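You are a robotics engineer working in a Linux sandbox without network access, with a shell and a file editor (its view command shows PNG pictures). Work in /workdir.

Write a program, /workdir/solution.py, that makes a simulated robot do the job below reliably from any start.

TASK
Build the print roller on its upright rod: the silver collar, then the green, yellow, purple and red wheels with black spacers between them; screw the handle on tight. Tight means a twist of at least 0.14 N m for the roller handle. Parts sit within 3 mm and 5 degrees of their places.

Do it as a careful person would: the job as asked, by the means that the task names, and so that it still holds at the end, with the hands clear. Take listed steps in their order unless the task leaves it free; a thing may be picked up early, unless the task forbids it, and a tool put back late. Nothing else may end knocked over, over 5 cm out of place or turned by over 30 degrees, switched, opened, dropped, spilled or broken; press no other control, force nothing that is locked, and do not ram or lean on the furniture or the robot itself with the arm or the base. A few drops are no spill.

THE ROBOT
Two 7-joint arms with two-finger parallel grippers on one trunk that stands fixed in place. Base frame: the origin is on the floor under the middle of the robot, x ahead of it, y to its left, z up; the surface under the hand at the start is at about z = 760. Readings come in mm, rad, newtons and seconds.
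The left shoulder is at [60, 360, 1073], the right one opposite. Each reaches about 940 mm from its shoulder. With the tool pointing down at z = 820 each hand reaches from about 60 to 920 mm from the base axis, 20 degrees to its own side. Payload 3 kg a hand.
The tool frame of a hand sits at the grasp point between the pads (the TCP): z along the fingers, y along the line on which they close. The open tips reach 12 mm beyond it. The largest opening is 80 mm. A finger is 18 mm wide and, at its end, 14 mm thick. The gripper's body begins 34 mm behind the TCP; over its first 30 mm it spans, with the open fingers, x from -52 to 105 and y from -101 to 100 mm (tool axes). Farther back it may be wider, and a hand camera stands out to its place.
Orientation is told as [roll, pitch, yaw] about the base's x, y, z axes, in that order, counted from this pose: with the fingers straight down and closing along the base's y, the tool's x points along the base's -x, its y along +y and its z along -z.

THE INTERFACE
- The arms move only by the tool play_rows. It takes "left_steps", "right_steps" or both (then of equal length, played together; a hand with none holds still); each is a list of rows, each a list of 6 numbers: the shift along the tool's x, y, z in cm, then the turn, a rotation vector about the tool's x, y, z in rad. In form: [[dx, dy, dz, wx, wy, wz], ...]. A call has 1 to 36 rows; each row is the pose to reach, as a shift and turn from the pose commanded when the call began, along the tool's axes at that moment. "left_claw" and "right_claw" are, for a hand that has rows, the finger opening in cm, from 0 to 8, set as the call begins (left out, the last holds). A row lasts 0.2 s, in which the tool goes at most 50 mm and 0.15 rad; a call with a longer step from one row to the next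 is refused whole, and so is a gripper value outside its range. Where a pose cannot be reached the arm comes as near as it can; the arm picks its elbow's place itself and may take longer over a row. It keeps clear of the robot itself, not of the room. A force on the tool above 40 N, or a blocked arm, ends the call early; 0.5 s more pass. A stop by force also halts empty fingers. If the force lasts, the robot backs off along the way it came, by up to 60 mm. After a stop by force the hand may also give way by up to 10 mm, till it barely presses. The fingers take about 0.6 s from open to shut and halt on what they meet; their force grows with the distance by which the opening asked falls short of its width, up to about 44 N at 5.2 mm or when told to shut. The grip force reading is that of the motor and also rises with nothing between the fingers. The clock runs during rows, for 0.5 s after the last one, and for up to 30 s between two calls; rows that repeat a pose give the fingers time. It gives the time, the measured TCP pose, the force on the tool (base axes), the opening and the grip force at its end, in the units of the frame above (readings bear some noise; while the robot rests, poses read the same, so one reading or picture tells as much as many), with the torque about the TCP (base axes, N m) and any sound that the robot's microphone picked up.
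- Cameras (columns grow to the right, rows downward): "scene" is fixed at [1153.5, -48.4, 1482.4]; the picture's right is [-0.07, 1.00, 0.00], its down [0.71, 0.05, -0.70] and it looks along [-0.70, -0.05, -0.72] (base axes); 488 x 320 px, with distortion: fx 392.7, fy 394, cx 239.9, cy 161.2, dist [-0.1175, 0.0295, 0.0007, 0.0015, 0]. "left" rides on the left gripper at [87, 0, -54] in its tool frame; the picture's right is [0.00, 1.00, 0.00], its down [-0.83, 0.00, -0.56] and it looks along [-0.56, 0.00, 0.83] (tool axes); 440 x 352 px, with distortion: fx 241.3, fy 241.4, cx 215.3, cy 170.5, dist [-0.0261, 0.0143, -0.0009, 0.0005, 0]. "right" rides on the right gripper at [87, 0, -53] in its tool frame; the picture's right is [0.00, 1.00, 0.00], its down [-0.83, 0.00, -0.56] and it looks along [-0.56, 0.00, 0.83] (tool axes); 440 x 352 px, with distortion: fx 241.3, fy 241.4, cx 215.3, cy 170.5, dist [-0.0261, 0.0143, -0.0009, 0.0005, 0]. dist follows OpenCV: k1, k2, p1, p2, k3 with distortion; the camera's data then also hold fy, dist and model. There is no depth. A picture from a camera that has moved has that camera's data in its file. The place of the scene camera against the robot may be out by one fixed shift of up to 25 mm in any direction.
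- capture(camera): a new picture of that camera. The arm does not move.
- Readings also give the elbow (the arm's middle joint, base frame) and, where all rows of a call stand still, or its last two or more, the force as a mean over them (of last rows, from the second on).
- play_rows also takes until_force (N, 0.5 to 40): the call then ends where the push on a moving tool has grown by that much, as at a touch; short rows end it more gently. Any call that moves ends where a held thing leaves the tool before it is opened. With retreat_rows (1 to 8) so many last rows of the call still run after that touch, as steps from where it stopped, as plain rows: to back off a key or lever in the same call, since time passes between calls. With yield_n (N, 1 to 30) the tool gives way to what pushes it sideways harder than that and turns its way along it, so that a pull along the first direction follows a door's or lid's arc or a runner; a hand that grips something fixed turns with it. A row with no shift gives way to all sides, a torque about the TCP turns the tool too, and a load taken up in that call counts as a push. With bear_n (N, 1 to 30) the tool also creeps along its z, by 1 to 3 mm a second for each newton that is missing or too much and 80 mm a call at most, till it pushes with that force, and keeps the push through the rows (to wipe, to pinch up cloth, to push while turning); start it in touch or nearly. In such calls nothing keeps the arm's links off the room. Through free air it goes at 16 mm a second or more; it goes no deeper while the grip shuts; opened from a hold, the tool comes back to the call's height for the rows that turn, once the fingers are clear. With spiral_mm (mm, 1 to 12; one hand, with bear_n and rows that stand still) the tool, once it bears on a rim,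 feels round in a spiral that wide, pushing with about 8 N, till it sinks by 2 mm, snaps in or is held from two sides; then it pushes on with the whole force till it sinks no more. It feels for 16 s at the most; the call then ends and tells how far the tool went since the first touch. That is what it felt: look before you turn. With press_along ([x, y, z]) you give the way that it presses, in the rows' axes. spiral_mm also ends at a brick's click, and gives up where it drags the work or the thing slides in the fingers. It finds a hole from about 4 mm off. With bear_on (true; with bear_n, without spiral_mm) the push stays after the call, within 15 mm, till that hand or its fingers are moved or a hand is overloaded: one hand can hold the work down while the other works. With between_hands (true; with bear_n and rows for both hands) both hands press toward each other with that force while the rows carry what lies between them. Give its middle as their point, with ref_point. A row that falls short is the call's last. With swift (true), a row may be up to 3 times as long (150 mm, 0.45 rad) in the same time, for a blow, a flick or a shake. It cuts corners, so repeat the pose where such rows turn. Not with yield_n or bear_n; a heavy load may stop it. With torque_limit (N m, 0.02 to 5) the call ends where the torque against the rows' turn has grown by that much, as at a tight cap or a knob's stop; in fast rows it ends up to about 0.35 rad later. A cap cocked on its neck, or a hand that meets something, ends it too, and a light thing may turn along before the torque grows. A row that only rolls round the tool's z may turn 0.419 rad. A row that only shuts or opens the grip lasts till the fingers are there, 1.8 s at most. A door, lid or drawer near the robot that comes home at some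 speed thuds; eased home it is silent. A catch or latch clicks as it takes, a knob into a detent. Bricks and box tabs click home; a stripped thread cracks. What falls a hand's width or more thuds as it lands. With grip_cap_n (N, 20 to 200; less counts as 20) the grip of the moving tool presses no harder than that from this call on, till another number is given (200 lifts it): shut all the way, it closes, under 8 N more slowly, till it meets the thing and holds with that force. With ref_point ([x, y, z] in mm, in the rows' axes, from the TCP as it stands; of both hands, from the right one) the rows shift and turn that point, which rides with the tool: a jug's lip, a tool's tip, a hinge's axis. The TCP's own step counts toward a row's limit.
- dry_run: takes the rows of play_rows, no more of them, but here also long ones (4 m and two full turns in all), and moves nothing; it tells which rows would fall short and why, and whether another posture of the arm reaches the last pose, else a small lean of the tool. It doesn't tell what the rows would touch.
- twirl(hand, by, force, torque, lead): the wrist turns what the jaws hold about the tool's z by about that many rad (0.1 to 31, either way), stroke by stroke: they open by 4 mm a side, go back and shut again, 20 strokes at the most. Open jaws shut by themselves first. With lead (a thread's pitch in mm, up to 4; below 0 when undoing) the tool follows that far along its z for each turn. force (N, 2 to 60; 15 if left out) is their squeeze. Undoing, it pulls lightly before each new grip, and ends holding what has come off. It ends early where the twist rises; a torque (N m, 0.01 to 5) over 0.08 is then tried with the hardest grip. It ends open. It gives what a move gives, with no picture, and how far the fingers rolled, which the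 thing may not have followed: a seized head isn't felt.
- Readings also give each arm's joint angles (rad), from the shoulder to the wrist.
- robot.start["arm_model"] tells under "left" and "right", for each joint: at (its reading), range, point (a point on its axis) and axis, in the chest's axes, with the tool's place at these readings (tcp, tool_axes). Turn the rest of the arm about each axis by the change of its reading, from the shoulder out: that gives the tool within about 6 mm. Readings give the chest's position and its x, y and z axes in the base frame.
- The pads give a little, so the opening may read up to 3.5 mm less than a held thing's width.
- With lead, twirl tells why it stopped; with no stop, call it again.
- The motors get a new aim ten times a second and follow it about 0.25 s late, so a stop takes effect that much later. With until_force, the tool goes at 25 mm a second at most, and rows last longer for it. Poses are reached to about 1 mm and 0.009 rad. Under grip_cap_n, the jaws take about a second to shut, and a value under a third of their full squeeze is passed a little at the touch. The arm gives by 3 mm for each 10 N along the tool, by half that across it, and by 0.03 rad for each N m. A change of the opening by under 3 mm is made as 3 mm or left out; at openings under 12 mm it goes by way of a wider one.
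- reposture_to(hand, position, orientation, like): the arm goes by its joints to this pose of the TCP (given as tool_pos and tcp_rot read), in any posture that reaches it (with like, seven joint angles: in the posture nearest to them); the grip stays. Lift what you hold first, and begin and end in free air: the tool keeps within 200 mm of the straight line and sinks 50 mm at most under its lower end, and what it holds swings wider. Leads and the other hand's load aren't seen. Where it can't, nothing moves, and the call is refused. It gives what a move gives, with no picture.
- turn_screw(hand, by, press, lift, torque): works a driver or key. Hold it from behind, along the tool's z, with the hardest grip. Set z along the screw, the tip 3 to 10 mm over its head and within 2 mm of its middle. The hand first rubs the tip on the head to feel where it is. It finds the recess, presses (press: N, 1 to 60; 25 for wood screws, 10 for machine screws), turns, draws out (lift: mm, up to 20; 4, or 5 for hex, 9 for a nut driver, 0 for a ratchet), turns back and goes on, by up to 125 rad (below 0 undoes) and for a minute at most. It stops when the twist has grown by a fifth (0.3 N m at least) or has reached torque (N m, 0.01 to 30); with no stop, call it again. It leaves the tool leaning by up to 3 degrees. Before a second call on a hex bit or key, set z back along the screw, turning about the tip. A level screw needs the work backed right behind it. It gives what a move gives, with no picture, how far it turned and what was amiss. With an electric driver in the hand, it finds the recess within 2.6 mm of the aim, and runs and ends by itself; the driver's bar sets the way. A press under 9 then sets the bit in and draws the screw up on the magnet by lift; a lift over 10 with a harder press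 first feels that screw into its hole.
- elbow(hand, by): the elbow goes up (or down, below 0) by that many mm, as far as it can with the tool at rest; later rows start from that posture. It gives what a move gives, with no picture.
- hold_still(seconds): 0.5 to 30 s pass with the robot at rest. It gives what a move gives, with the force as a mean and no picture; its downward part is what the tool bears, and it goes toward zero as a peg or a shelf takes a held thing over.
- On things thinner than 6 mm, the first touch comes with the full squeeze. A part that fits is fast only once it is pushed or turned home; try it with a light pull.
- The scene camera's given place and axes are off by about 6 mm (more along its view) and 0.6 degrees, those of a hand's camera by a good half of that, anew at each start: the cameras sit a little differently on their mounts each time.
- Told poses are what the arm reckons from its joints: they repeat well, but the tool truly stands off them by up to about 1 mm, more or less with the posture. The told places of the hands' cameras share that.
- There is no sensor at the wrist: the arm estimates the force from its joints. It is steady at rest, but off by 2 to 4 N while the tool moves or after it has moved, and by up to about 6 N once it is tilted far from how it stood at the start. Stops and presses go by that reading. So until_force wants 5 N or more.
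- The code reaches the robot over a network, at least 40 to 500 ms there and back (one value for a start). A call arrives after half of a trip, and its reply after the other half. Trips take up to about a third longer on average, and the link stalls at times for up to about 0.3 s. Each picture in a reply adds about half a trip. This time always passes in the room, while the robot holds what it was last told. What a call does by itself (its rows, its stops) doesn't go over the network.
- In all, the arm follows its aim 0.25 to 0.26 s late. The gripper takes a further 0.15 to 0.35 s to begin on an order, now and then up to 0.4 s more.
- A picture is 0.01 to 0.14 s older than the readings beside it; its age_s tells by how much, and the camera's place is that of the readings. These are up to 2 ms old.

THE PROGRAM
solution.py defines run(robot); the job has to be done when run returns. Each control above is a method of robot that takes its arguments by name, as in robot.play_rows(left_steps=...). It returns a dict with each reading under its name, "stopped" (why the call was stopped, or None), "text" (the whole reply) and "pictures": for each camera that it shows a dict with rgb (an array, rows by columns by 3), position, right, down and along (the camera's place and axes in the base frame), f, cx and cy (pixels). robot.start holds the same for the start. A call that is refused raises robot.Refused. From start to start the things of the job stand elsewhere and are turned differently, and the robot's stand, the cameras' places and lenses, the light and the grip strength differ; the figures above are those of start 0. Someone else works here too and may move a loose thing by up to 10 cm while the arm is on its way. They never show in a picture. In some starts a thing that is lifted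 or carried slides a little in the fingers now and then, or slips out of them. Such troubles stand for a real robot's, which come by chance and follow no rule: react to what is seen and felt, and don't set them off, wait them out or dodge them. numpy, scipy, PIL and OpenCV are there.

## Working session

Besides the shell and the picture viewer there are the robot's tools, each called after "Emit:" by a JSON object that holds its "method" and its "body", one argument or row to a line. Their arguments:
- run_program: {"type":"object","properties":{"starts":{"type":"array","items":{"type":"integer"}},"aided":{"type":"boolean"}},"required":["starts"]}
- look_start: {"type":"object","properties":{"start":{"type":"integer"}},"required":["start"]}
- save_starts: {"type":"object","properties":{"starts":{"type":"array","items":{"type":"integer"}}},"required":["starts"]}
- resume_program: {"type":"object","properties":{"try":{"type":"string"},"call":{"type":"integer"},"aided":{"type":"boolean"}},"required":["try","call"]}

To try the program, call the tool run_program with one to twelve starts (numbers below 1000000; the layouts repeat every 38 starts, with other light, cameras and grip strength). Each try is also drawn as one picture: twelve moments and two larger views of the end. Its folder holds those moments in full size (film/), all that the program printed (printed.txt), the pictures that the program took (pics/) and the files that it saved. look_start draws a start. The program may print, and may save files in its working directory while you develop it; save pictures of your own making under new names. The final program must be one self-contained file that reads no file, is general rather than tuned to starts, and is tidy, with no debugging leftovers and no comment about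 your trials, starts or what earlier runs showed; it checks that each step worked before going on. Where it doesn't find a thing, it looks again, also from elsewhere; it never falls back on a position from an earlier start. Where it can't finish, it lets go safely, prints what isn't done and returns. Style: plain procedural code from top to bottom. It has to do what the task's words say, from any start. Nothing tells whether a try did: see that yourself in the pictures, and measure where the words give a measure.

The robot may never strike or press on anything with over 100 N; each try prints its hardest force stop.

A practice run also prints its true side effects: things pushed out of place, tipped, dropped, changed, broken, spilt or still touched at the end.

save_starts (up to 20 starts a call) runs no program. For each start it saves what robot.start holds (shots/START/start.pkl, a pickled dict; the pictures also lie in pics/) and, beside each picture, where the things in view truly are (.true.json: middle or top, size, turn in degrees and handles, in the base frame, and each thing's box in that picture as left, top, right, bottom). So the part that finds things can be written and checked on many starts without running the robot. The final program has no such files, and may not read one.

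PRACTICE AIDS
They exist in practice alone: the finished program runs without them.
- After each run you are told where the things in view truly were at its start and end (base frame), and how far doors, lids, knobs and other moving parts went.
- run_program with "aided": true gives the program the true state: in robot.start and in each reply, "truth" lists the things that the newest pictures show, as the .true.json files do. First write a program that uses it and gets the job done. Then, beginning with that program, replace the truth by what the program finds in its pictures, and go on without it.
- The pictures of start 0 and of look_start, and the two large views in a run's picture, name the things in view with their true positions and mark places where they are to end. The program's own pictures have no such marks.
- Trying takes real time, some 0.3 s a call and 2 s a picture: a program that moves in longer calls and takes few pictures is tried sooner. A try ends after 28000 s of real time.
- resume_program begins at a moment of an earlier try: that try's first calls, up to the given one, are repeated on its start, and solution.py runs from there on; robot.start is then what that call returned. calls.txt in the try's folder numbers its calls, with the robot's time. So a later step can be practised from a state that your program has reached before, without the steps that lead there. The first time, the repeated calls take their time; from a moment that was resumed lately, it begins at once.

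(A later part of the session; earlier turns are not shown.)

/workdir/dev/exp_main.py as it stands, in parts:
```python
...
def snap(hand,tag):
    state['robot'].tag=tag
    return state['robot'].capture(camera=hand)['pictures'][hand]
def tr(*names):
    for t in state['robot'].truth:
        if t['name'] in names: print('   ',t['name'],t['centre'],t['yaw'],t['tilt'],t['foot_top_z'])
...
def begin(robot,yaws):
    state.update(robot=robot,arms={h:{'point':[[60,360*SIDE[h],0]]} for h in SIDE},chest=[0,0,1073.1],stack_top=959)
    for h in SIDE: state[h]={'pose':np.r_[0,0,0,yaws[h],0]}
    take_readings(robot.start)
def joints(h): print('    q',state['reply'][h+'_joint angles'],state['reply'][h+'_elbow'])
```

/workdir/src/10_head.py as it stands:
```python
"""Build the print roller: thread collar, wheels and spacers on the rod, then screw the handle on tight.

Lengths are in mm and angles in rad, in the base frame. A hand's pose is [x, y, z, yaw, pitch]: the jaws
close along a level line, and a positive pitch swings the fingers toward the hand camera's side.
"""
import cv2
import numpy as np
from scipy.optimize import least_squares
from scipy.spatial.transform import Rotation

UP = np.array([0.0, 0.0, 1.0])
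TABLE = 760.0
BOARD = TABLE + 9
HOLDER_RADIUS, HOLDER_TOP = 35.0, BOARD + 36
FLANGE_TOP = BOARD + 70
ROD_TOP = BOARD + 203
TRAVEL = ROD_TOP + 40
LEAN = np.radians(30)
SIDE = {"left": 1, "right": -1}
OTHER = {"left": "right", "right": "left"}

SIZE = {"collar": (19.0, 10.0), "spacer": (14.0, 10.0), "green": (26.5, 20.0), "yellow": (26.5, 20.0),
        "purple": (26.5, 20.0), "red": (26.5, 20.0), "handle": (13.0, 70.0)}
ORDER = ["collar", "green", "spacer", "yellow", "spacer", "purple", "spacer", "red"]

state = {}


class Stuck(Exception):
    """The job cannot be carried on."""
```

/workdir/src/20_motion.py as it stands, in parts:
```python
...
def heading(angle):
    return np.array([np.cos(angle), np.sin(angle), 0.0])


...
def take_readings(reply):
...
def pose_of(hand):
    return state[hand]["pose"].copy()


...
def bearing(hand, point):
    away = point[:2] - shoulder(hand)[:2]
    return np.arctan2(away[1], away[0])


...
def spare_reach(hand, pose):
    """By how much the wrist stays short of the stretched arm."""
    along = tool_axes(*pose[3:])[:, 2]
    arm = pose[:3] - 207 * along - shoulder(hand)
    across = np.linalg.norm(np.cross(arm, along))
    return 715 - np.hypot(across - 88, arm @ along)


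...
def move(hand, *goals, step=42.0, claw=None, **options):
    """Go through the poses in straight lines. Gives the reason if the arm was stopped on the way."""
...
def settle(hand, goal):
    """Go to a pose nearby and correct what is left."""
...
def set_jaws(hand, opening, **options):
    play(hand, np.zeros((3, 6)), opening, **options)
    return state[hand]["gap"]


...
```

```bash
cd /workdir; cat src/40_plan.py; cat dev/aided_main.py
```

```text
# ---------------------------------------------------------------- planning grips

def box_points(x, y, z, spacing=7.0):
    grid = np.meshgrid(*[np.linspace(a, b, int((b - a) / spacing) + 2) for a, b in (x, y, z)], indexing="ij")
    on_face = np.any([np.isin(g, span) for g, span in zip(grid, (x, y, z))], axis=0)
    return np.stack([g[on_face] for g in grid], axis=1)


def finger_points(low, high):
    """The room that both fingers sweep between two openings, in the tool's frame."""
    one = np.vstack([box_points((-9, 9), (low / 2, high / 2 + 14), (-5, 12), 5),
                     box_points((-10, 10), (low / 2 + 6, high / 2 + 21), (-16, -12), 5),
                     box_points((-11, 11), (low / 2 + 8, high / 2 + 27), (-34, -24), 5)])
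    return np.vstack([one, one * [1, -1, 1]])


BODY = np.vstack([box_points((-21, 21), (-102, 102), (-70, -34), 10), box_points((-30, 30), (-102, 102), (-115, -75), 15),
                  box_points((-52, -28), (-16, 16), (-78, -41)), box_points((73, 106), (-15, 15), (-83, -48)),
                  box_points((25, 75), (-5, 5), (-92, -70)), box_points((-48, 48), (-95, 95), (-170, -115), 20),
                  box_points((-58, 58), (-58, 58), (-290, -170), 20)])


def extent(part):
    """How far a part reaches below, and above, its middle."""
    radius, length = SIZE[part["kind"]]
    radius = 17.0 if part["kind"] == "handle" else radius
    upright = abs(part["axis"][2])
    return length / 2 * upright + radius * np.sqrt(max(0.0, 1 - upright ** 2))


def obstacles(around, without=None, stack_top=None):
    """Everything near a point, as layers: (height, map of the level distance to what is that high)."""
    corner = np.round(around[:2]) - 300
    heights = cv2.warpAffine(state["ground"], np.float32([[1, 0, state["corner"][1] - corner[1]],
                                                          [0, 1, state["corner"][0] - corner[0]]]),
                             (600, 600), flags=cv2.INTER_NEAREST, borderValue=TABLE)
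    rod = state["rod"]
    posts = [(rod, HOLDER_RADIUS, HOLDER_TOP), (rod, 18, FLANGE_TOP), (rod, 7, ROD_TOP)]
    stack_top = stack_top or state["stack_top"]
    if stack_top > FLANGE_TOP:
        posts.append((rod, 29, stack_top))
    for part in state["parts"]:
        if part is not without:
            radius, length = SIZE[part["kind"]]
            ends = np.linspace(-28, 28, 9) if part["kind"] == "handle" else [0]
            posts += [(part["centre"] + t * part["axis"], max(radius, 17 * (t < 0)), part["centre"][2] + extent(part))
                      for t in ends]
    for centre, radius, top in posts:
        top = BOARD + 10 * np.ceil((top - BOARD - 2) / 10) if top < FLANGE_TOP - 40 else top
        disc = cv2.circle(np.zeros_like(heights), np.round(centre[1::-1] - corner[::-1]).astype(int), round(radius),
                          float(top), -1)
        heights = np.maximum(heights, disc)
    return corner, [(top, cv2.distanceTransform((heights < top).astype(np.uint8), cv2.DIST_L2, 5))
                    for top in np.unique(np.r_[TABLE, np.unique(heights)])]


def clearance(room, points, graze=1.0):
    """The least distance of the points from the obstacles. Height over table and board counts graze times."""
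    corner, layers = room
    i, j = np.clip(np.round(points[:, :2] - corner).astype(int), 0, 599).T
    return min(np.maximum(distance[i, j] - 1, (points[:, 2] - top) * (graze if top <= BOARD else 1)).min()
               for top, distance in layers)


def hand_clearance(room, pose, fingers):
    axes = tool_axes(*pose[3:])
    return min(clearance(room, pose[:3] + fingers @ axes.T, 12), clearance(room, pose[:3] + BODY @ axes.T, 1.5))


def pad_contact(part, pose):
    """The length of the part's side that lies on the pads."""
    length = SIZE[part["kind"]][1]
    line = part["centre"] + np.linspace(-0.45, 0.45, 40)[:, None] * length * part["axis"]
    x, _, z = ((line - pose[:3]) @ tool_axes(*pose[3:])).T
    return 0.9 * length * np.mean((np.abs(x) < 8.5) & (z > -5) & (z < 11.5))


def plan_grip(part, pitches, hands=SIDE, stack_top=None):
    """The best way to take a disc across its rim: a dict with hand, pose, opening and clearance, or None."""
    radius, centre = SIZE[part["kind"]][0], part["centre"]
    room = obstacles(centre, part, stack_top)
    best = None
    for pitch in pitches:
        tip = 12 * np.cos(pitch) + 9 * abs(np.sin(pitch))
        levels = {max(centre[2] - 9, centre[2] - extent(part) + 1.2, TABLE + 1.2), max(centre[2] - 9, BOARD + 1.2)}
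        aside = [0.0] if part["axis"][2] > 0.99 else [-4.0, 0.0, 4.0]
        for yaw in np.radians(np.arange(-180, 180, 8)):
            skew = abs(tool_axes(yaw, pitch)[:, 1] @ part["axis"])
            if skew > 0.25:
                continue
            for pose in [np.r_[(centre + by * heading(yaw))[:2], level + tip, yaw, pitch] for level in levels for by in aside]:
                contact = pad_contact(part, pose)
                choices = []
                for hand in hands:
                    turned = np.r_[pose[:3], nearest_yaw(hand, pose), pitch]
                    spare = spare_reach(hand, turned)
                    if wrist_allows(hand, turned) and spare > 8:
                        choices.append((min(spare, 60) / 15 + np.tanh(SIDE[hand] * centre[1] / 80)
                                        - abs(turned[3] - outward_yaw(hand, pose)), hand, turned))
                if contact < 3.5 or not choices:
                    continue
                ease, hand, pose = max(choices, key=lambda choice: choice[0])
                for play_room in (20, 10):
                    opening = min(80.0, 2 * radius + play_room)
                    clear = hand_clearance(room, pose, finger_points(2 * radius, opening))
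                    score = ease + 6 * np.log(np.clip(clear, 0.1, 14)) + min(contact, 8) + play_room / 5 - 12 * skew
                    if clear > 1.5 and (best is None or score > best["score"]):
                        best = {"hand": hand, "pose": pose, "opening": opening, "clear": clear, "score": score}
                    if clear > 12:
                        break
    return best


def nearest_yaw(hand, pose):
    """The pose's yaw, counted the way round that lies in the middle of the wrist's range."""
    middle = bearing(hand, pose) - SIDE[hand] * 0.8
    return middle + wrap(pose[3] - middle)

def snap(hand,tag):
    state['robot'].tag=tag
    return state['robot'].capture(camera=hand)['pictures'][hand]
def truths(name): return [t for t in state['robot'].truth if t['name']==name]
NAME={'collar':'collar','spacer':'spacer ring','handle':'roller handle'}
def true_near(kind,p):
    t=min(truths(NAME.get(kind,'print wheel')),key=lambda t:np.linalg.norm(np.array(t['centre'])-p)); return t
def true_part(kind,t):
    c=np.array(t['centre']); axis=UP.copy()
    if t['tilt']>3 and kind!='handle':
        d=c-(state['rod']-[70,0,0]); e=np.abs(d[:2])-[118,280]; k=int(np.argmax(e)); o=np.zeros(3); o[k]=np.sign(d[k])
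        axis=UP*np.cos(np.radians(t['tilt']))+o*np.sin(np.radians(t['tilt']))
    return dict(kind=kind,centre=c,axis=axis)
def begin(robot):
    state.update(robot=robot,arms=robot.start['arm_model'],chest=robot.start['chest position'],stack_top=FLANGE_TOP)
    take_readings(robot.start)
def survey():
    seen={}
    for hand in SIDE:
        p=np.array([600,SIDE[hand]*230,1120.]); travel(hand,np.r_[p,-SIDE[hand]*np.radians(180),np.radians(34)]); snap(hand,'high')
        for t in state['robot'].truth: seen[t['name'],tuple(t.get('centre',[]))]=t
    allt=list(seen.values())
    rod=np.array([t for t in allt if t['name']=='roller rod'][0]['centre']); rod[2]=ROD_TOP; state['rod']=rod
    for hand in SIDE:
        for dy in (80,300):
            p=np.array([rod[0]-100,rod[1]+SIDE[hand]*dy,1000. if dy<100 else 960.])
            move(hand,np.r_[p,-SIDE[hand]*np.radians(180) if hand=='left' and bearing(hand,p)<0.1 or hand=='right' and bearing(hand,p)>-0.1 else outward_yaw(hand,p),np.radians(34)]); snap(hand,'low')
        park(hand)
    state['corner']=np.round(rod[:2])-[400,650]
    g=np.full((800,1300),TABLE,np.float32); g[400-188:400+48,650-280:650+280]=BOARD; g[400+90:,650-230:650+100]=TABLE+42; g[400+70:,650-230:650-150]=TABLE+42; state['ground']=g
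    parts=[]
    def uniq(name):
        L=[]
        for t in allt:
            if t['name']==name and all(np.linalg.norm(np.subtract(t['centre'],u['centre']))>8 for u in L): L.append(t)
        return L
    for kind,t in zip(['green','purple','red','yellow'],sorted(uniq('print wheel'),key=lambda t:t['centre'][1])): parts.append(true_part(kind,t))
    for kind in('collar','spacer'): parts+=[true_part(kind,t) for t in uniq(NAME[kind])]
    h=true_part('handle',uniq('roller handle')[0]); h['axis']=np.array([0,1.,0]); parts.append(h)
    state['parts']=parts
def fetch(part,pitches):
    for attempt in range(4):
        g=plan_grip(part,pitches)
        print(part,g and {k:(np.round(v,2) if k!='hand' else v) for k,v in g.items()})
        hand=g['hand']; park(OTHER[hand])
        travel(hand,shifted(g['pose'],UP*45),claw=g['opening']); snap(hand,'pre '+part['kind'])
        t=true_near(part['kind'],part['centre'])
        if np.linalg.norm(t['centre']-part['centre'])>2: print('MOVED',t); part.update(true_part(part['kind'],t)); continue
        settle(hand,shifted(g['pose'],UP*25))
        stop=slide(hand,UP*(g['pose'][2]-pose_of(hand)[2]),step=12,until_force=7); snap(hand,'down '+part['kind'])
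        t=true_near(part['kind'],part['centre'])
        if np.linalg.norm(t['centre']-part['centre'])>2: print('MOVED late',t); part.update(true_part(part['kind'],t)); continue
        gap=set_jaws(hand,0); slide(hand,UP*40); print('gap',gap,state[hand]['gap'])
        if state[hand]['gap']>20: return hand
def stack():
    for kind in ORDER:
        part=min([p for p in state['parts'] if p['kind']==kind],key=lambda p:np.linalg.norm(p['centre']-state['rod']))
        if part['axis'][2]<0.99 or not plan_grip(part,[LEAN]):
            hand=fetch(part,np.radians([-15,0,15,30])); snap(hand,'held '+kind); t=true_near(kind,pose_of(hand)[:3]); print(t)
            room=obstacles(state['rod']-[100,0,0],part)
            spots=[state['rod']*[1,1,0]+[dx,dy,BOARD+1] for dx in range(-150,-60,10) for dy in range(-200,200,10)]
            spot=max(spots,key=lambda s:min(clearance((room[0],room[1][2:]),s[None]-UP*50),70)-0.02*np.linalg.norm(s-part['centre']))
            ax=state[hand]['axes'].T@part['axis']; pitch=np.clip(np.arctan2(ax[0],-ax[2]),-0.26,0.7)
            goal=np.r_[spot[:2],BOARD+45,outward_yaw(hand,spot),pitch]; travel(hand,goal); slide(hand,-UP*35,step=6,until_force=6)
            set_jaws(hand,2*SIZE[kind][0]+20); slide(hand,UP*45); snap(hand,'set '+kind); t=true_near(kind,spot); print(t); part.update(true_part(kind,t))
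        hand=fetch(part,[LEAN]); rod=state['rod']; yaw=outward_yaw(hand,rod)
        over=np.r_[rod[:2],ROD_TOP+26,yaw,LEAN]
        travel(hand,shifted(over,45*heading(yaw))); snap(hand,'nadir '+kind)
        t=true_near(kind,pose_of(hand)[:3]); off=pose_of(hand)[:3]-t['centre']; print(t,off)
        if np.linalg.norm(off)>20: print('LOST'); return
        H=SIZE[kind][1]
        over[:3]=rod+off+UP*(H/2+6); move(hand,shifted(over,UP*6)); settle(hand,over); snap(hand,'over '+kind)
        stop=slide(hand,-UP*18,step=5,until_force=6)
        if stop: print('MISSED'); slide(hand,UP*10); return
        z=max(ROD_TOP-30,state['stack_top']+1+max(H/2+off[2],15))
        slide(hand,UP*(z-pose_of(hand)[2]),step=10,until_force=8); snap(hand,'on '+kind)
        set_jaws(hand,2*SIZE[kind][0]+20); move(hand,shifted(over,UP*10),shifted(over,45*heading(yaw))); snap(hand,'after '+kind)
        state['stack_top']+=H; state['parts']=[p for p in state['parts'] if p is not part]
        print(true_near(kind,np.r_[rod[:2],state['stack_top']-H/2]),truths('roller rod'))
def look_handle():
    part=state['parts'][-1]; c=part['centre']; hand='left' if c[1]>0 else 'right'; park(OTHER[hand])
    travel(hand,np.r_[c[:2]-[45,0],900,outward_yaw(hand,c),LEAN],claw=80); snap(hand,'handle')
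def run(robot):
    robot.verbose=False
    begin(robot); survey(); stack(); look_handle()
```

```bash
cd /workdir; cat dev/build.sh dev/shim.py dev/exp_main.py /tmp/e1.py; cat dev/show.py dev/cam.py; cat runs/012_start5/calls.txt | cut -c1-200
```

```text
#!/bin/bash
cd /workdir; cat "$@" > solution.py; python3 -c "import solution"


# ---- development only
import pickle as _pk, time as _tm
class _Log:
    def __init__(s,robot):
        s.r=robot; s.Refused=robot.Refused; s.start=robot.start; s.log=[]; s.truth=robot.start.get('truth'); s.last=robot.start; s.tag=''; s.verbose=True; s.n=0
        for c,p in robot.start.get('pictures',{}).items(): s.log.append(dict(tag='start',cam=c,pic=dict(p),truth=s.truth,read=s._read(robot.start)))
    def _read(s,r): return {k:v for k,v in r.items() if k not in('pictures','truth','arm_model','text')}
    def __getattr__(s,name):
        def f(**kw):
            s.n+=1
            r=getattr(s.r,name)(**kw)
            if r.get('truth'): s.truth=r['truth']
            if name=='capture':
                c=kw['camera']; s.log.append(dict(tag=s.tag,n=s.n,cam=c,pic=dict(r['pictures'][c]),truth=r.get('truth'),read=s._read(s.last)))
            elif name!='dry_run':
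                s.last=r
                h=kw.get('hand') or ('left' if 'left_steps' in kw else 'right')
                extra=[l[:150] for l in r['text'].split('\n') if l.split(':')[0] not in r or l.startswith(('fingers','strokes','sound'))]
                extra=[l for l in extra if not l.startswith('stopped')]
                if s.verbose or r['stopped'] or extra:
                    print('  #%d t%.0f'%(s.n,r['clock']),name[:5],h[0],r[h+'_tool_pos'],r[h+'_tcp_rot'],'F',r[h+'_ft_force'],'Tz',r[h+'_wrist_torque'][2],'gap',r[h+'_finger_gap'],(r['stopped'] or '')[:110],extra or '')
            return r
        return f
_run=run
def run(robot):
    robot=_Log(robot); t0=_tm.time()
    try: _run(robot)
    finally:
        _pk.dump(robot.log,open('log.pkl','wb')); print('real %.0f s, cpu %.0f s, %d pictures'%(_tm.time()-t0,_tm.process_time(),len(robot.log)))

import pickle
def snap(hand,tag):
    state['robot'].tag=tag
    return state['robot'].capture(camera=hand)['pictures'][hand]
def tr(*names):
    for t in state['robot'].truth:
        if t['name'] in names: print('   ',t['name'],t['centre'],t['yaw'],t['tilt'],t['foot_top_z'])
def true(name): return np.array([t for t in state['robot'].truth if t['name']==name][0]['centre'])
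def begin(robot,yaws):
    state.update(robot=robot,arms={h:{'point':[[60,360*SIDE[h],0]]} for h in SIDE},chest=[0,0,1073.1],stack_top=959)
    for h in SIDE: state[h]={'pose':np.r_[0,0,0,yaws[h],0]}
    take_readings(robot.start)
def joints(h): print('    q',state['reply'][h+'_joint angles'],state['reply'][h+'_elbow'])
def run(robot):
    D=np.radians; begin(robot,{'left':-3.2,'right':2.7}); h='left'; rod=np.array([795,0,972.])
    c=np.array([666,54,784.]); ta=np.arctan2(-33,-63); t=heading(ta)
    yaw=nearest_yaw(h,np.r_[c,ta+np.pi,0]); print(yaw)
    g=np.r_[c+t*12+UP*1.5,yaw,D(-20)]
    travel(h,shifted(g,UP*45),claw=50); snap(h,'pre'); tr('roller handle')
    slide(h,-UP*45,step=12,until_force=7); snap(h,'down'); set_jaws(h,0); slide(h,UP*40); snap(h,'held'); tr('roller handle')
    y2=bearing(h,rod)-D(45)+np.pi; print(y2)
    move(h,np.r_[640,120,1060,yaw,0],np.r_[680,120,1060,y2,D(30)],np.r_[720,80,1050,y2,D(74)]); joints(h)
    snap(h,'held'); tr('roller handle')
    move(h,np.r_[795,0,1040,y2,D(74)]); joints(h); snap(h,'over'); tr('roller handle'); snap('scene','over');tr('roller handle')
    off=pose_of(h)[:3]-true('roller handle'); print(off)
    for dx in (3,2.25,1.5,0):
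        over=np.r_[rod+off+UP*40+[dx,0,0],y2,D(74)]; settle(h,over)
        slide(h,-UP*16,step=4,until_force=6); print('depth',dx,over[2]-5-pose_of(h)[2])
        if over[2]-5-pose_of(h)[2]>4: break
        slide(h,UP*8)
    slide(h,np.array([-dx,0,0.]))
    set_jaws(h,45); snap(h,'rel'); snap('scene','rel'); tr('roller handle','roller rod')
    f=-heading(y2)
    slide(h,-f*70)
    move(h,np.r_[rod[:2]-70*f[:2],822,y2,D(82)],claw=50); joints(h); snap(h,'prehold')
    settle(h,np.r_[rod[:2]-30*f[:2],822,y2,D(82)])
    move(h,np.r_[rod[:2]-2*f[:2],822,y2,D(82)],step=10,until_force=8); joints(h); snap(h,'hold')
    set_jaws(h,0); snap('scene','hold');tr('roller handle','roller rod')
    h='right'; y0=outward_yaw(h,rod)
    travel(h,np.r_[rod[:2],1060,y0,LEAN],1070,claw=45); joints(h); snap(h,'top'); tr('roller handle','roller rod')
    print(robot.dry_run(right_steps=[[0,0,0,0,0,0.1],[0,0,30,0,0,0]]))
import sys,pickle,cv2,numpy as np,glob
def sheet(ims,out,cols,k=1.0,labels=None):
    ims=[cv2.resize(np.ascontiguousarray(i),None,fx=k,fy=k,interpolation=cv2.INTER_AREA if k<1 else cv2.INTER_CUBIC) for i in ims]
    h=max(i.shape[0] for i in ims);w=max(i.shape[1] for i in ims); rows=(len(ims)+cols-1)//cols
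    M=np.zeros((rows*h,cols*w,3),np.uint8)
    for n,i in enumerate(ims):
        if labels: cv2.putText(i,str(labels[n]),(2,12),0,0.45,(255,255,0),1)
        M[n//cols*h:n//cols*h+i.shape[0],n%cols*w:n%cols*w+i.shape[1]]=i
    cv2.imwrite(out,M[...,::-1])
def load(run): return pickle.load(open(glob.glob(f'/workdir/runs/{run}*')[0]+'/log.pkl','rb'))
if __name__=='__main__':
    L=load(sys.argv[1]); cols=int(sys.argv[2]); k=float(sys.argv[3]); sel=sys.argv[4:]
    idx=[i for i,l in enumerate(L) if any((s.isdigit() and int(s)==i) or (not s.isdigit() and l['tag'].startswith(s)) for s in sel)]
    sheet([L[i]['pic']['rgb'] for i in idx],'/tmp/m1.png',cols,k,['%d %s'%(i,L[i]['tag']) for i in idx])
import numpy as np, cv2, pickle
def axes(p): return np.array([p['right'],p['down'],p['along']],float)
def project(p,P):
    P=np.asarray(P,float); q=(P-p['position'])@axes(p).T
    z=np.maximum(q[...,2],1e-3); x=q[...,0]/z; y=q[...,1]/z
    k1,k2,p1,p2,k3=p['dist']; r=np.minimum(x*x+y*y,4); g=1+r*(k1+r*(k2+r*k3))
    return np.stack([p['f']*(x*g+2*p1*x*y+p2*(r+2*x*x))+p['cx'],p['fy']*(y*g+p1*(r+2*y*y)+2*p2*x*y)+p['cy']],-1)
def ray(p,uv):
    K=np.array([[p['f'],0,p['cx']],[0,p['fy'],p['cy']],[0,0,1.]])
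    q=cv2.undistortPoints(np.asarray(uv,float).reshape(-1,1,2),K,np.asarray(p['dist'],float)).reshape(-1,2)
    d=np.c_[q,np.ones(len(q))]@axes(p); return d/np.linalg.norm(d,axis=1,keepdims=True)
def onplane(p,uv,z):
    d=ray(p,uv); return p['position']+d*((z-p['position'][2])/d[:,2:3])
def tri(obs):
    A=np.zeros((3,3));b=np.zeros(3)
    for p,uv in obs:
        d=ray(p,uv)[0]; M=np.eye(3)-np.outer(d,d); A+=M; b+=M@p['position']
    return np.linalg.solve(A,b)
1 5.1 s play_rows
2 7.1 s play_rows
3 7.5 s capture
4 12.9 s play_rows
5 15.1 s play_rows
6 15.5 s capture
7 18.5 s play_rows
8 18.8 s capture
9 21.1 s play_rows
10 21.5 s capture
11 25.5 s play_rows
12 27.6 s play_rows
13 27.9 s capture
14 30.2 s play_rows
15 30.5 s capture
16 33.7 s play_rows
17 37.4 s play_rows
18 37.8 s capture
19 39.0 s play_rows
20 40.1 s play_rows
21 42.0 s play_rows
22 42.4 s capture
23 44.4 s play_rows
24 45.5 s play_rows
25 49.3 s play_rows
26 49.7 s capture
27 51.1 s play_rows
28 52.2 s play_rows
29 53.3 s play_rows
30 53.7 s capture
31 55.6 s play_rows
32 57.8 s play_rows
33 58.2 s capture
34 60.2 s play_rows
35 62.0 s play_rows
36 62.4 s capture
37 67.2 s play_rows
38 67.5 s capture
39 68.7 s play_rows
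40 69.8 s play_rows
41 70.9 s play_rows
42 72.8 s play_rows
43 73.1 s capture
44 75.1 s play_rows
45 76.3 s play_rows
46 80.8 s play_rows
47 81.2 s capture
48 82.6 s play_rows
49 83.7 s play_rows
50 84.0 s capture
51 85.8 s play_rows
52 88.0 s play_rows
53 88.4 s capture
54 90.4 s play_rows
55 92.1 s play_rows
56 92.5 s capture
57 95.8 s play_rows
58 96.2 s capture
59 97.4 s play_rows
60 98.5 s play_rows
61 99.6 s play_rows
62 101.5 s play_rows
63 101.8 s capture
64 103.9 s play_rows
65 105.7 s play_rows
66 108.7 s play_rows
67 109.0 s capture
68 110.5 s play_rows
69 112.3 s play_rows
70 113.4 s play_rows
71 114.5 s play_rows
72 114.8 s capture
73 116.7 s play_rows
74 119.0 s play_rows
75 119.3 s capture
76 121.3 s play_rows
77 123.2 s play_rows
78 123.5 s capture
79 128.5 s play_rows
80 132.9 s play_rows
81 133.3 s capture
82 135.3 s play_rows
83 137.2 s play_rows
84 137.5 s capture
85 140.1 s play_rows
86 141.1 s play_rows
87 145.6 s play_rows
88 146.0 s capture
89 147.6 s play_rows
90 148.6 s play_rows
91 148.9 s capture
92 150.8 s play_rows
93 153.0 s play_rows
94 153.4 s capture
95 155.5 s play_rows
96 157.9 s play_rows
97 158.2 s capture
98 163.2 s play_rows
99 166.7 s play_rows
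100 167.1 s capture
101 168.4 s play_rows
102 170.3 s play_rows
103 170.7 s capture
104 173.2 s play_rows
105 174.3 s play_rows
106 178.0 s play_rows
107 178.3 s capture
108 179.9 s play_rows
109 181.0 s play_rows
110 182.1 s play_rows
111 183.1 s play_rows
112 183.5 s capture
113 185.3 s play_rows
114 187.6 s play_rows
115 187.9 s capture
116 189.9 s play_rows
117 191.6 s play_rows
118 192.0 s capture
119 195.1 s play_rows
120 195.5 s capture
121 196.9 s play_rows
122 197.9 s play_rows
123 199.0 s play_rows
124 200.9 s play_rows
125 201.2 s capture
126 203.3 s play_rows
127 204.4 s play_rows
128 207.2 s play_rows
129 207.6 s capture
130 209.0 s play_rows
131 210.0 s play_rows
132 210.4 s capture
133 212.3 s play_rows
134 214.6 s play_rows
135 214.9 s capture
136 216.9 s play_rows
137 218.6 s play_rows
138 219.0 s capture
139 223.1 s play_rows
140 223.5 s capture
141 224.7 s play_rows
142 226.6 s play_rows
143 227.0 s capture
144 229.1 s play_rows
145 230.2 s play_rows
146 233.8 s play_rows
147 234.2 s capture
148 235.7 s play_rows
149 236.9 s play_rows
150 238.0 s play_rows
151 238.3 s capture
152 240.2 s play_rows
153 242.2 s play_rows
154 242.6 s capture
155 244.7 s play_rows
156 246.3 s play_rows
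157 246.7 s capture
158 251.6 s play_rows
159 256.6 s play_rows
160 257.0 s capture
161 258.2 s play_rows
162 260.0 s play_rows
163 261.9 s play_rows
164 262.2 s capture
165 264.3 s play_rows
166 265.5 s play_rows
167 268.5 s play_rows
168 268.9 s capture
169 271.1 s play_rows
170 272.9 s play_rows
171 273.2 s capture
172 275.1 s play_rows
173 276.7 s play_rows
174 277.1 s capture
175 278.9 s play_rows
176 280.6 s play_rows
177 280.9 s capture
178 283.6 s play_rows
179 288.8 s play_rows
180 294.1 s play_rows
181 294.5 s capture
182 297.3 s play_rows
183 297.7 s capture
184 299.9 s play_rows
185 301.0 s play_rows
186 301.3 s capture
187 306.8 s play_rows
188 308.5 s play_rows
189 308.8 s capture
190 310.7 s play_rows
191 311.0 s capture
192 311.6 s capture
193 312.8 s play_rows
194 313.9 s play_rows
195 315.7 s play_rows
196 316.7 s play_rows
197 317.8 s play_rows
198 318.9 s play_rows
199 320.7 s play_rows
200 321.8 s play_rows
201 322.9 s play_rows
202 324.1 s play_rows
203 325.8 s play_rows
204 326.9 s play_rows
205 328.0 s play_rows
206 330.2 s play_rows
207 331.3 s play_rows
208 333.1 s play_rows
209 333.6 s capture
210 334.1 s capture
211 335.6 s play_rows
212 337.6 s play_rows
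213 338.0 s capture
214 340.0 s play_rows
215 341.9 s play_rows
216 342.9 s play_rows
217 345.0 s play_rows
218 345.4 s capture
219 347.5 s play_rows
220 347.8 s capture
221 352.6 s play_rows
222 352.9 s capture
223 353.5 s dry_run
```

```bash
cd /workdir; cut -c1-260 runs/012_start5/printed.txt | tail -40; python3 dev/show.py 012 3 1.0 held over rel hold top; ls runs/012_start5
```

```text
[-0.6  2.3 12.4]
  #15 t313 play_ l [797.3, 2.7, 1025.1] [0.007, 1.293, 1.908] F [-2.1, 0.3, 3.0] Tz 0.07 gap 24.8  
  #16 t314 play_ l [797.2, 2.6, 1024.7] [0.011, 1.29, 1.911] F [-2.0, -0.7, 2.5] Tz 0.07 gap 24.8  
  #17 t316 play_ l [797.3, 2.3, 1019.4] [0.011, 1.29, 1.911] F [-2.4, -0.2, 2.9] Tz 0.1 gap 24.8 stopped in row 4 (left hand): the force on the tool changed by as much as was asked; the commanded pose now li 
depth 3 1.1368683772161603e-13
  #18 t317 play_ l [797.8, 2.3, 1027.4] [0.011, 1.29, 1.911] F [-1.7, 0.3, 0.4] Tz 0.15 gap 24.8  
  #19 t318 play_ l [796.3, 1.8, 1024.0] [-0.012, 1.297, 1.889] F [-1.2, 0.1, 2.6] Tz 0.03 gap 24.8  
  #20 t319 play_ l [796.8, 2.6, 1024.1] [-0.012, 1.284, 1.888] F [0.2, 0.2, 1.7] Tz -0.06 gap 24.8  
  #21 t321 play_ l [797.0, 2.7, 1019.2] [-0.009, 1.285, 1.892] F [-1.8, 1.1, 3.2] Tz 0.07 gap 24.8 stopped in row 5 (left hand): the force on the tool changed by as much as was asked; the commanded pose now li 
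depth 2.25 0.20000000000004547
  #22 t322 play_ l [796.9, 2.5, 1026.6] [-0.012, 1.283, 1.888] F [0.4, 0.9, 0.8] Tz -0.18 gap 24.8  
  #23 t323 play_ l [795.9, 2.8, 1025.5] [0.012, 1.291, 1.911] F [-0.8, 1.1, 0.6] Tz -0.08 gap 24.8  
  #24 t324 play_ l [795.7, 1.8, 1024.2] [-0.012, 1.297, 1.888] F [-1.7, 1.5, 2.3] Tz -0.01 gap 24.8  
  #25 t326 play_ l [795.9, 1.8, 1019.4] [-0.025, 1.298, 1.876] F [0.6, 1.4, 1.9] Tz -0.24 gap 24.8 stopped in row 4 (left hand): the force on the tool changed by as much as was asked; the commanded pose now li 
depth 1.5 1.1368683772161603e-13
  #26 t327 play_ l [795.9, 1.7, 1026.9] [0.0, 1.294, 1.899] F [-1.0, 0.2, 1.0] Tz 0.01 gap 24.8  
  #27 t328 play_ l [794.6, 2.7, 1024.2] [0.001, 1.293, 1.91] F [0.6, -0.8, 2.8] Tz -0.13 gap 24.8  
  #28 t330 play_ l [794.4, 2.4, 1012.0] [0.01, 1.293, 1.918] F [0.6, 0.3, 2.7] Tz -0.22 gap 24.8 stopped in row 5 (left hand): the force on the tool changed by as much as was asked; the commanded pose now li 
depth 0 7.400000000000091
  #29 t331 play_ l [794.4, 2.4, 1012.0] [0.01, 1.293, 1.918] F [0.4, 0.4, 2.8] Tz -0.21 gap 24.8  
  #30 t333 play_ l [794.4, 2.4, 1012.0] [0.01, 1.293, 1.918] F [0.7, 0.5, 1.9] Tz -0.23 gap 44.8  
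    roller handle [796.0, 0.0, 1000.0] 96.0 0 [965.0, 1035.0]
    roller rod [796.0, 0.0, 870.0] -90.0 0 [769.0, 972.0]
  #33 t336 play_ l [772.1, 68.4, 1012.6] [0.01, 1.295, 1.92] F [-0.7, -1.0, 2.5] Tz 0.02 gap 44.8  
  #34 t338 play_ l [773.1, 66.9, 821.3] [-0.021, 1.426, 1.869] F [0.1, 0.3, 1.5] Tz -0.13 gap 50.0  
    q [0.099, 1.018, 0.141, 1.454, 1.817, 1.063, 0.613] [368.9, 318.0, 1169.0]
  #36 t340 play_ l [785.4, 29.9, 822.5] [0.016, 1.433, 1.922] F [-0.8, -0.1, 3.0] Tz 0.05 gap 50.0  
  #37 t342 play_ l [785.4, 27.6, 822.2] [0.016, 1.433, 1.923] F [-0.6, 1.4, 2.7] Tz -0.01 gap 50.0  
  #38 t343 play_ l [784.7, 28.3, 822.0] [0.015, 1.431, 1.915] F [0.7, -0.2, 2.8] Tz -0.11 gap 50.0  
  #39 t345 play_ l [794.1, 1.5, 822.2] [-0.068, 1.431, 1.829] F [-1.8, 0.2, 0.9] Tz 0.05 gap 50.0  
    q [0.188, 1.131, 0.173, 1.248, 1.831, 0.96, 0.674] [371.9, 286.0, 1133.9]
  #41 t348 play_ l [794.3, 2.2, 822.1] [-0.068, 1.431, 1.829] F [-2.1, 0.7, 1.0] Tz 0.04 gap 24.8  
    roller handle [795.0, 0.0, 1000.0] 96.0 0 [965.0, 1035.0]
    roller rod [795.0, 0.0, 870.0] -90.0 0 [769.0, 972.0]
  #43 t353 play_ r [795.2, 0.4, 1059.3] [-0.004, 0.524, -2.929] F [-0.1, -0.3, -0.2] Tz 0.15 gap 44.8  
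    q [0.099, 0.719, 0.527, 1.3, -0.667, 0.756, -2.538] [316.0, -293.0, 1264.0]
    roller handle [794.0, 0.0, 1000.0] 96.0 0 [965.0, 1035.0]
    roller rod [795.0, 0.0, 870.0] -90.0 0 [769.0, 972.0]
{'stopped': None, 'text': 'right hand would fall short: row 2 (row 2: the arm is stretched; short by 138.0 mm and 0.052 rad; no clear posture reaches the last pose from here)', 'right hand would fall short': 'row 2 (row 2: the arm is stretched; short by 138.0 
real 188 s, cpu 1 s, 12 pictures
calls.txt
film
film.png
log.pkl
pics
printed.txt
solution.py
```

View /tmp/m1.png

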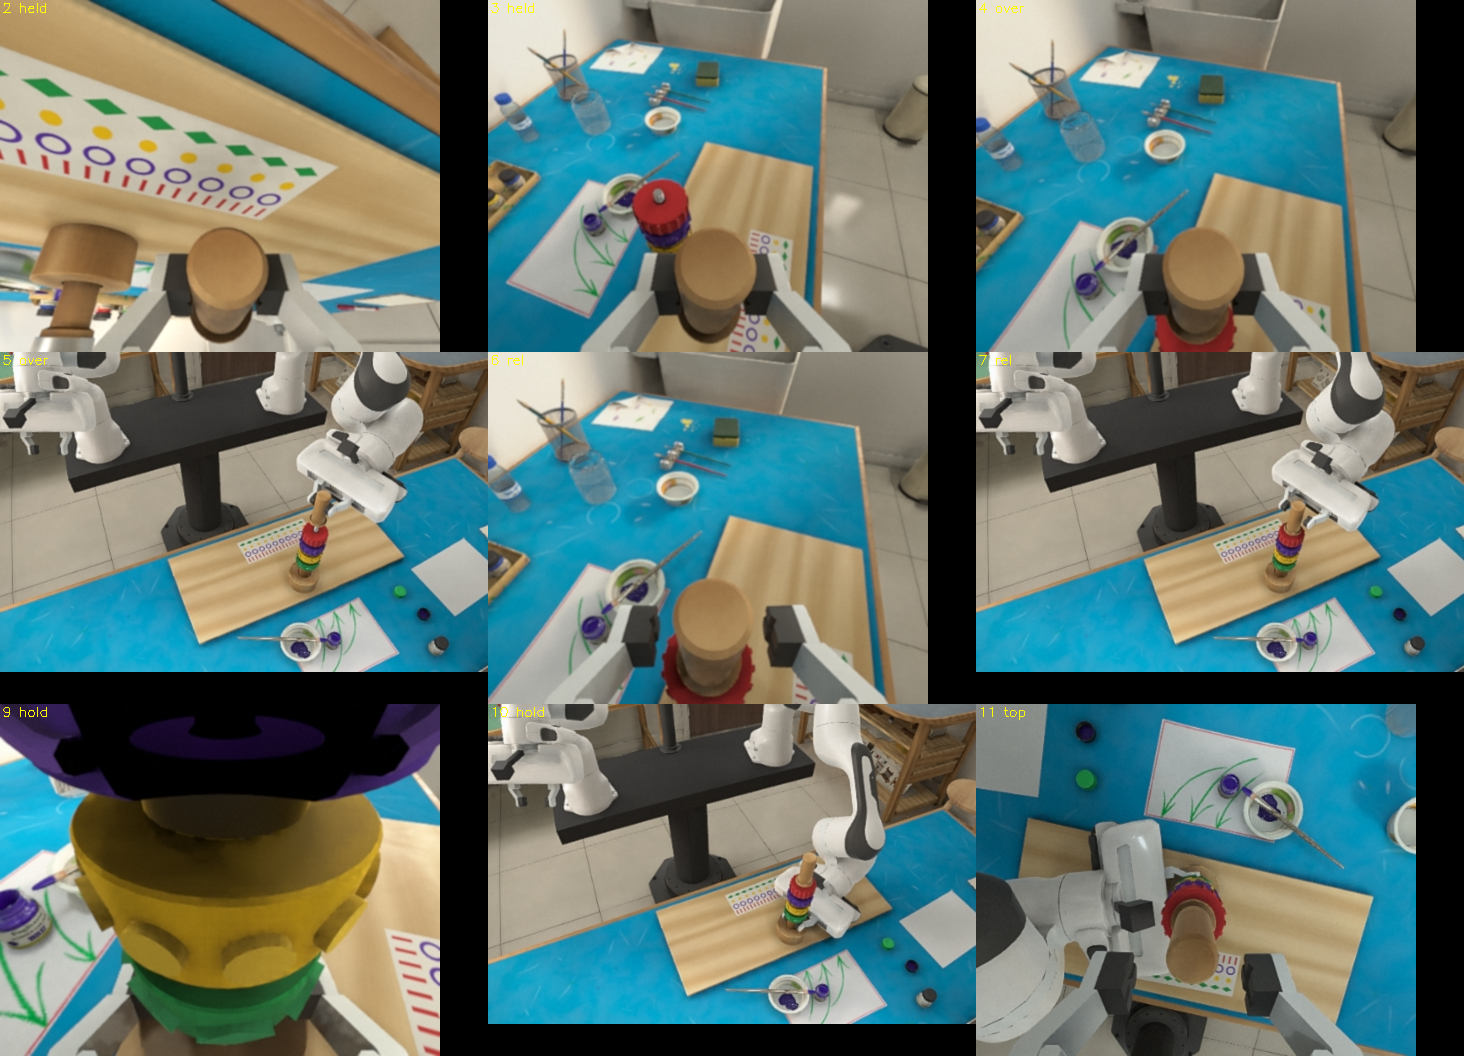

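```bash
cd /workdir; cat > /tmp/e2.py <<'EOF'
def tq(): 
    r=state['reply']; return 'L F',r['left_ft_force'],'T',r['left_wrist_torque'],'R F',r['right_ft_force'],'T',r['right_wrist_torque'],r['right_finger_gap'],r['right_grasp_force']
def run(robot):
    D=np.radians; begin(robot,{'left':1.83,'right':3.35}); h='right'; rod=np.array([795,0,972.]); robot.verbose=False
    b=bearing(h,rod); P=D(-30); W=1.0
    for w in(-1.2,-1,0,1,1.2): print(w,spare_reach(h,np.r_[rod[:2],1023,b+w,P]))
    print(move(h,np.r_[rod[:2]-60*heading(b)[:2],1110,b+2.2,0],np.r_[rod[:2]-40*heading(b)[:2],1100,b+W,P],np.r_[rod[:2],1070,b+W,P],claw=40)); joints(h)
    snap(h,'top'); snap('scene','top')
    z=1021
    settle(h,np.r_[rod[:2],z,b+W,P]); print(*tq())
    for k in range(22):
        set_jaws(h,0,grip_cap_n=20); print(k,'grip',*tq())
        z-=1.25*2*W/2/np.pi
        s=move(h,np.r_[rod[:2],z,b-W,P],torque_limit=0.3); print('  turn',np.round(pose_of(h)-[0,0,0,b,0],2),*tq(),s and s[:150])
        if k%2==0 or s: snap(h,'turn'); tr('roller handle','roller rod')
        if s: break
        set_jaws(h,38)
        move(h,np.r_[rod[:2],z,b+W,P])
    take_readings(robot.hold_still(seconds=1)); print(*tq()); snap('scene','end')
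    print(robot.truth)
EOF
dev/build.sh src/10_head.py src/20_motion.py dev/exp_main.py /tmp/e2.py dev/shim.py
```

```text
(no output)
```

Emit:
{"method": "resume_program", "body": {
  "try": "012_start5",
  "call": 221,
  "aided": true
}}

```text
start 5: the program ran to its end; ended at 370 s after 9 calls; force stops 0; side effects: roller rod is still touched; roller handle is still touched; picture: runs/013_start5/film.png
truly, at the start (base frame, mm): collar middle [685.0, -195.0, 774.0], turned -90.0 degrees; print wheel middle [801.0, -208.0, 779.0], turned -84.0 degrees; spacer ring middle [611.0, -171.0, 774.0], turned -76.0 degrees; print wheel middle [785.0, 224.0, 779.0], turned 39.0 degrees; spacer ring middle [730.0, -269.0, 774.0], turned -35.0 degrees; print wheel middle [812.0, -124.0, 779.0], turned 2.0 degrees; spacer ring middle [677.0, -87.0, 774.0], turned -63.0 degrees; print wheel middle [785.0, 110.0, 779.0], turned -90.0 degrees; roller handle middle [664.0, 57.0, 784.0], turned -150.0 degrees; roller rod middle [795.0, 0.0, 870.0], turned -90.0 degrees; roller work board middle [725.0, 0.0, 782.0], turned -90.0 degrees
truly, at the end (base frame, mm): print wheel middle [797.0, 0.0, 859.0], turned -21.0 degrees; print wheel middle [798.0, 0.0, 889.0], turned 27.0 degrees; print wheel middle [799.0, 0.0, 919.0], turned -8.0 degrees; print wheel middle [800.0, 0.0, 949.0], turned -77.0 degrees; roller handle middle [802.0, 0.0, 1000.0], turned 79.0 degrees; roller rod middle [798.0, 0.0, 871.0], turned -89.0 degrees; roller work board middle [725.0, 0.0, 782.0], turned -90.0 degrees; violet paint jar middle [955.0, -17.0, 779.0], turned -98.0 degrees; mixing cup middle [932.0, -86.0, 775.0], turned -90.0 degrees; wide flat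 paintbrush middle [913.0, -120.0, 794.0], turned 65.0 degrees; grass painting middle [961.0, 0.0, 760.0], its own corners [[887.0, 103.0, 760.0], [890.0, -108.0, 760.0], [1038.0, -104.0, 760.0], [1037.0, 105.0, 760.0]], 100% lying open; bottle cap middle [920.0, 200.0, 766.0], turned -90.0 degrees; paint jar lid middle [990.0, 215.0, 765.0], turned -70.0 degrees; paint jar lid middle [1065.0, 185.0, 794.0], turned -80.0 degrees; white paint jar middle [1065.0, 185.0, 779.0], turned -80.0 degrees; spare mixing cup middle [960.0, -305.0, 775.0], turned -50.0 degrees
.1] 0.0 34.0
[{'name': 'print wheel', 'centre': [797.0, 0.0, 859.0], 'size': [53.0, 53.0, 20.0], 'yaw': -21.0, 'tilt': 2, 'foot_top_z': [848.0, 870.0]}, {'name': 'print wheel', 'centre': [798.0, 0.0, 889.0], 'size': [53.0, 53.0, 20.0], 'yaw': 27.0, 'tilt': 2, 'foot_top_z': [878.0, 900.0]}, {'name': 'print wheel', 'centre': [799.0, 0.0, 919.0], 'size': [53.0, 53.0, 20.0], 'yaw': -8.0, 'tilt': 2, 'foot_top_z': [908.0, 930.0]}, {'name': 'print wheel', 'centre': [800.0, 0.0, 949.0], 'size': [53.0, 53.0, 20.0], 'yaw': -77.0, 'tilt': 2, 'foot_top_z': [938.0, 960.0]}, {'name': 'roller handle', 'centre': [802.0, 0.0, 1000.0], 'size': [34.0, 34.0, 70.0], 'yaw': 79.0, 'tilt': 2, 'foot_top_z': [964.0, 1035.0]}, {'name': 'roller rod', 'centre': [798.0, 0.0, 871.0], 'size': [34.0, 34.0, 203.0], 'yaw': -89.0, 'tilt': 2, 'foot_top_z': [769.0, 972.0]}, {'name': 'roller work board', 'centre': [725.0, 0.0, 782.0], 'size': [560.0, 236.0, 45.0], 'yaw': -90.0, 'tilt': 0, 'foot_top_z': [760.0, 805.0]}, {'name': 'violet paint jar', 'centre': [955.0, -17.0, 779.0], 'size': [31.0, 31.0, 38.0], 'yaw': -98.0, 'tilt': 0, 'foot_top_z': [760.0, 798.0]}, {'name': 'mixing cup', 'centre': [932.0, -86.0, 775.0], 'size': [85.0, 85.0, 30.0], 'yaw':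 -90.0, 'tilt': 0, 'foot_top_z': [760.0, 791.0]}, {'name': 'wide flat paintbrush', 'centre': [913.0, -120.0, 794.0], 'size': [187.0, 9.0, 8.0], 'yaw': 65.0, 'tilt': 1, 'foot_top_z': [788.0, 800.0]}, {'name': 'grass painting', 'centre': [961.0, 0.0, 760.0], 'corners': [[1038.0, -104.0, 760.0], [1037.0, 105.0, 760.0], [887.0, 103.0, 760.0], [890.0, -108.0, 760.0]], 'top_z': 760.0, 'own_corners': [[887.0, 103.0, 760.0], [890.0, -108.0, 760.0], [1038.0, -104.0, 760.0], [1037.0, 105.0, 760.0]], 'lies_open': 1.0}, {'name': 'bottle cap', 'centre': [920.0, 200.0, 766.0], 'size': [28.0, 28.0, 13.0], 'yaw': -90.0, 'tilt': 0, 'foot_top_z': [760.0, 773.0]}, {'name': 'paint jar lid', 'centre': [990.0, 215.0, 765.0], 'size': [29.0, 29.0, 10.0], 'yaw': -70.0, 'tilt': 180, 'foot_top_z': [760.0, 770.0]}, {'name': 'paint jar lid', 'centre': [1065.0, 185.0, 794.0], 'size': [29.0, 29.0, 10.0], 'yaw': -80.0, 'tilt': 0, 'foot_top_z': [789.0, 799.0]}, {'name': 'white paint jar', 'centre': [1065.0, 185.0, 779.0], 'size': [31.0, 31.0, 38.0], 'yaw': -80.0, 'tilt': 0, 'foot_top_z': [760.0, 798.0]}, {'name': 'spare mixing cup', 'centre': [960.0, -305.0, 775.0], 'size': [85.0, 85.0, 30.0], 'yaw': -50.0, 'tilt': 0, 'foot_top_z': [760.0, 790.0]}]
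real 179 s, cpu 1 s, 4 pictures
```

```bash
cd /workdir; cut -c1-330 runs/013_start5/printed.txt | head -40
```

```text
-1.2 5.590527733335875
-1 24.470500971245087
0 70.6287407769945
1 24.470500971244974
1.2 5.590527733335875
fell short
    q [0.325, 1.009, 0.457, 0.433, -0.344, 1.761, -2.021] [339.0, -228.0, 1178.9]
L F [-2.6, 1.0, 3.4] T [0.4, 0.02, 0.06] R F [0.6, 0.3, 0.3] T [-0.08, 0.07, 0.05] 40.0 0.1
0 grip L F [-2.6, 1.1, 3.1] T [0.39, 0.01, 0.06] R F [0.4, 0.1, -0.1] T [-0.05, 0.05, 0.05] 0.0 34.0
  turn [ 7.8530e+02 -2.0000e+00  1.0454e+03 -5.3000e-01 -4.6000e-01] L F [5.0, -1.5, 2.1] T [0.17, 0.73, 0.08] R F [-6.2, -2.3, 16.2] T [0.18, -0.1, 0.1] 0.0 34.2 fell short
    roller handle [802.0, 0.0, 1000.0] 79.0 2 [964.0, 1035.0]
    roller rod [798.0, 0.0, 871.0] -89.0 2 [769.0, 972.0]
L F [5.3, -1.2, 2.1] T [0.13, 0.7, 0.06] R F [-5.2, -2.7, 16.3] T [0.21, -0.08, 0.1] 0.0 34.0
[{'name': 'print wheel', 'centre': [797.0, 0.0, 859.0], 'size': [53.0, 53.0, 20.0], 'yaw': -21.0, 'tilt': 2, 'foot_top_z': [848.0, 870.0]}, {'name': 'print wheel', 'centre': [798.0, 0.0, 889.0], 'size': [53.0, 53.0, 20.0], 'yaw': 27.0, 'tilt': 2, 'foot_top_z': [878.0, 900.0]}, {'name': 'print wheel', 'centre': [799.0, 0.0, 919.0
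real 179 s, cpu 1 s, 4 pictures
```

```bash
cd /workdir; cat > /tmp/e2.py <<'EOF'
def tq(): 
    r=state['reply']; return 'L F',r['left_ft_force'],'T',r['left_wrist_torque'],'R F',r['right_ft_force'],'T',r['right_wrist_torque'],r['right_finger_gap'],r['right_grasp_force']
def run(robot):
    D=np.radians; begin(robot,{'left':1.83,'right':3.35}); h='right'; rod=np.array([795,0,972.]); robot.verbose=False
    b=bearing(h,rod); P=D(-30); W=1.0
    s=move(h,np.r_[rod[:2]-160*heading(b)[:2],1090,b+2.9,LEAN],np.r_[rod[:2]-160*heading(b)[:2],1090,b,P],np.r_[rod[:2],1060,b,P],np.r_[rod[:2],1060,b+W,P],claw=40); joints(h); print(s,pose_of(h))
    if s: return
    snap(h,'top'); snap('scene','top')
    z=1021
    if not settle(h,np.r_[rod[:2],z,b+W,P]): print('short',pose_of(h)); return
    print(*tq())
    for k in range(22):
        set_jaws(h,0,grip_cap_n=20); print(k,'grip',*tq())
        z-=1.25*2*W/2/np.pi
        s=move(h,np.r_[rod[:2],z,b-W,P],torque_limit=0.3); print('  turn',np.round(pose_of(h)-[0,0,0,b,0],2).tolist(),*tq(),s and s[:150])
        if k%2==0 or s: snap(h,'turn'); tr('roller handle','roller rod')
        if s: break
        set_jaws(h,38)
        move(h,np.r_[rod[:2],z,b+W,P])
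    take_readings(robot.hold_still(seconds=1)); print(*tq()); snap('scene','end')
EOF
dev/build.sh src/10_head.py src/20_motion.py dev/exp_main.py /tmp/e2.py dev/shim.py
```

```text
(no output)
```

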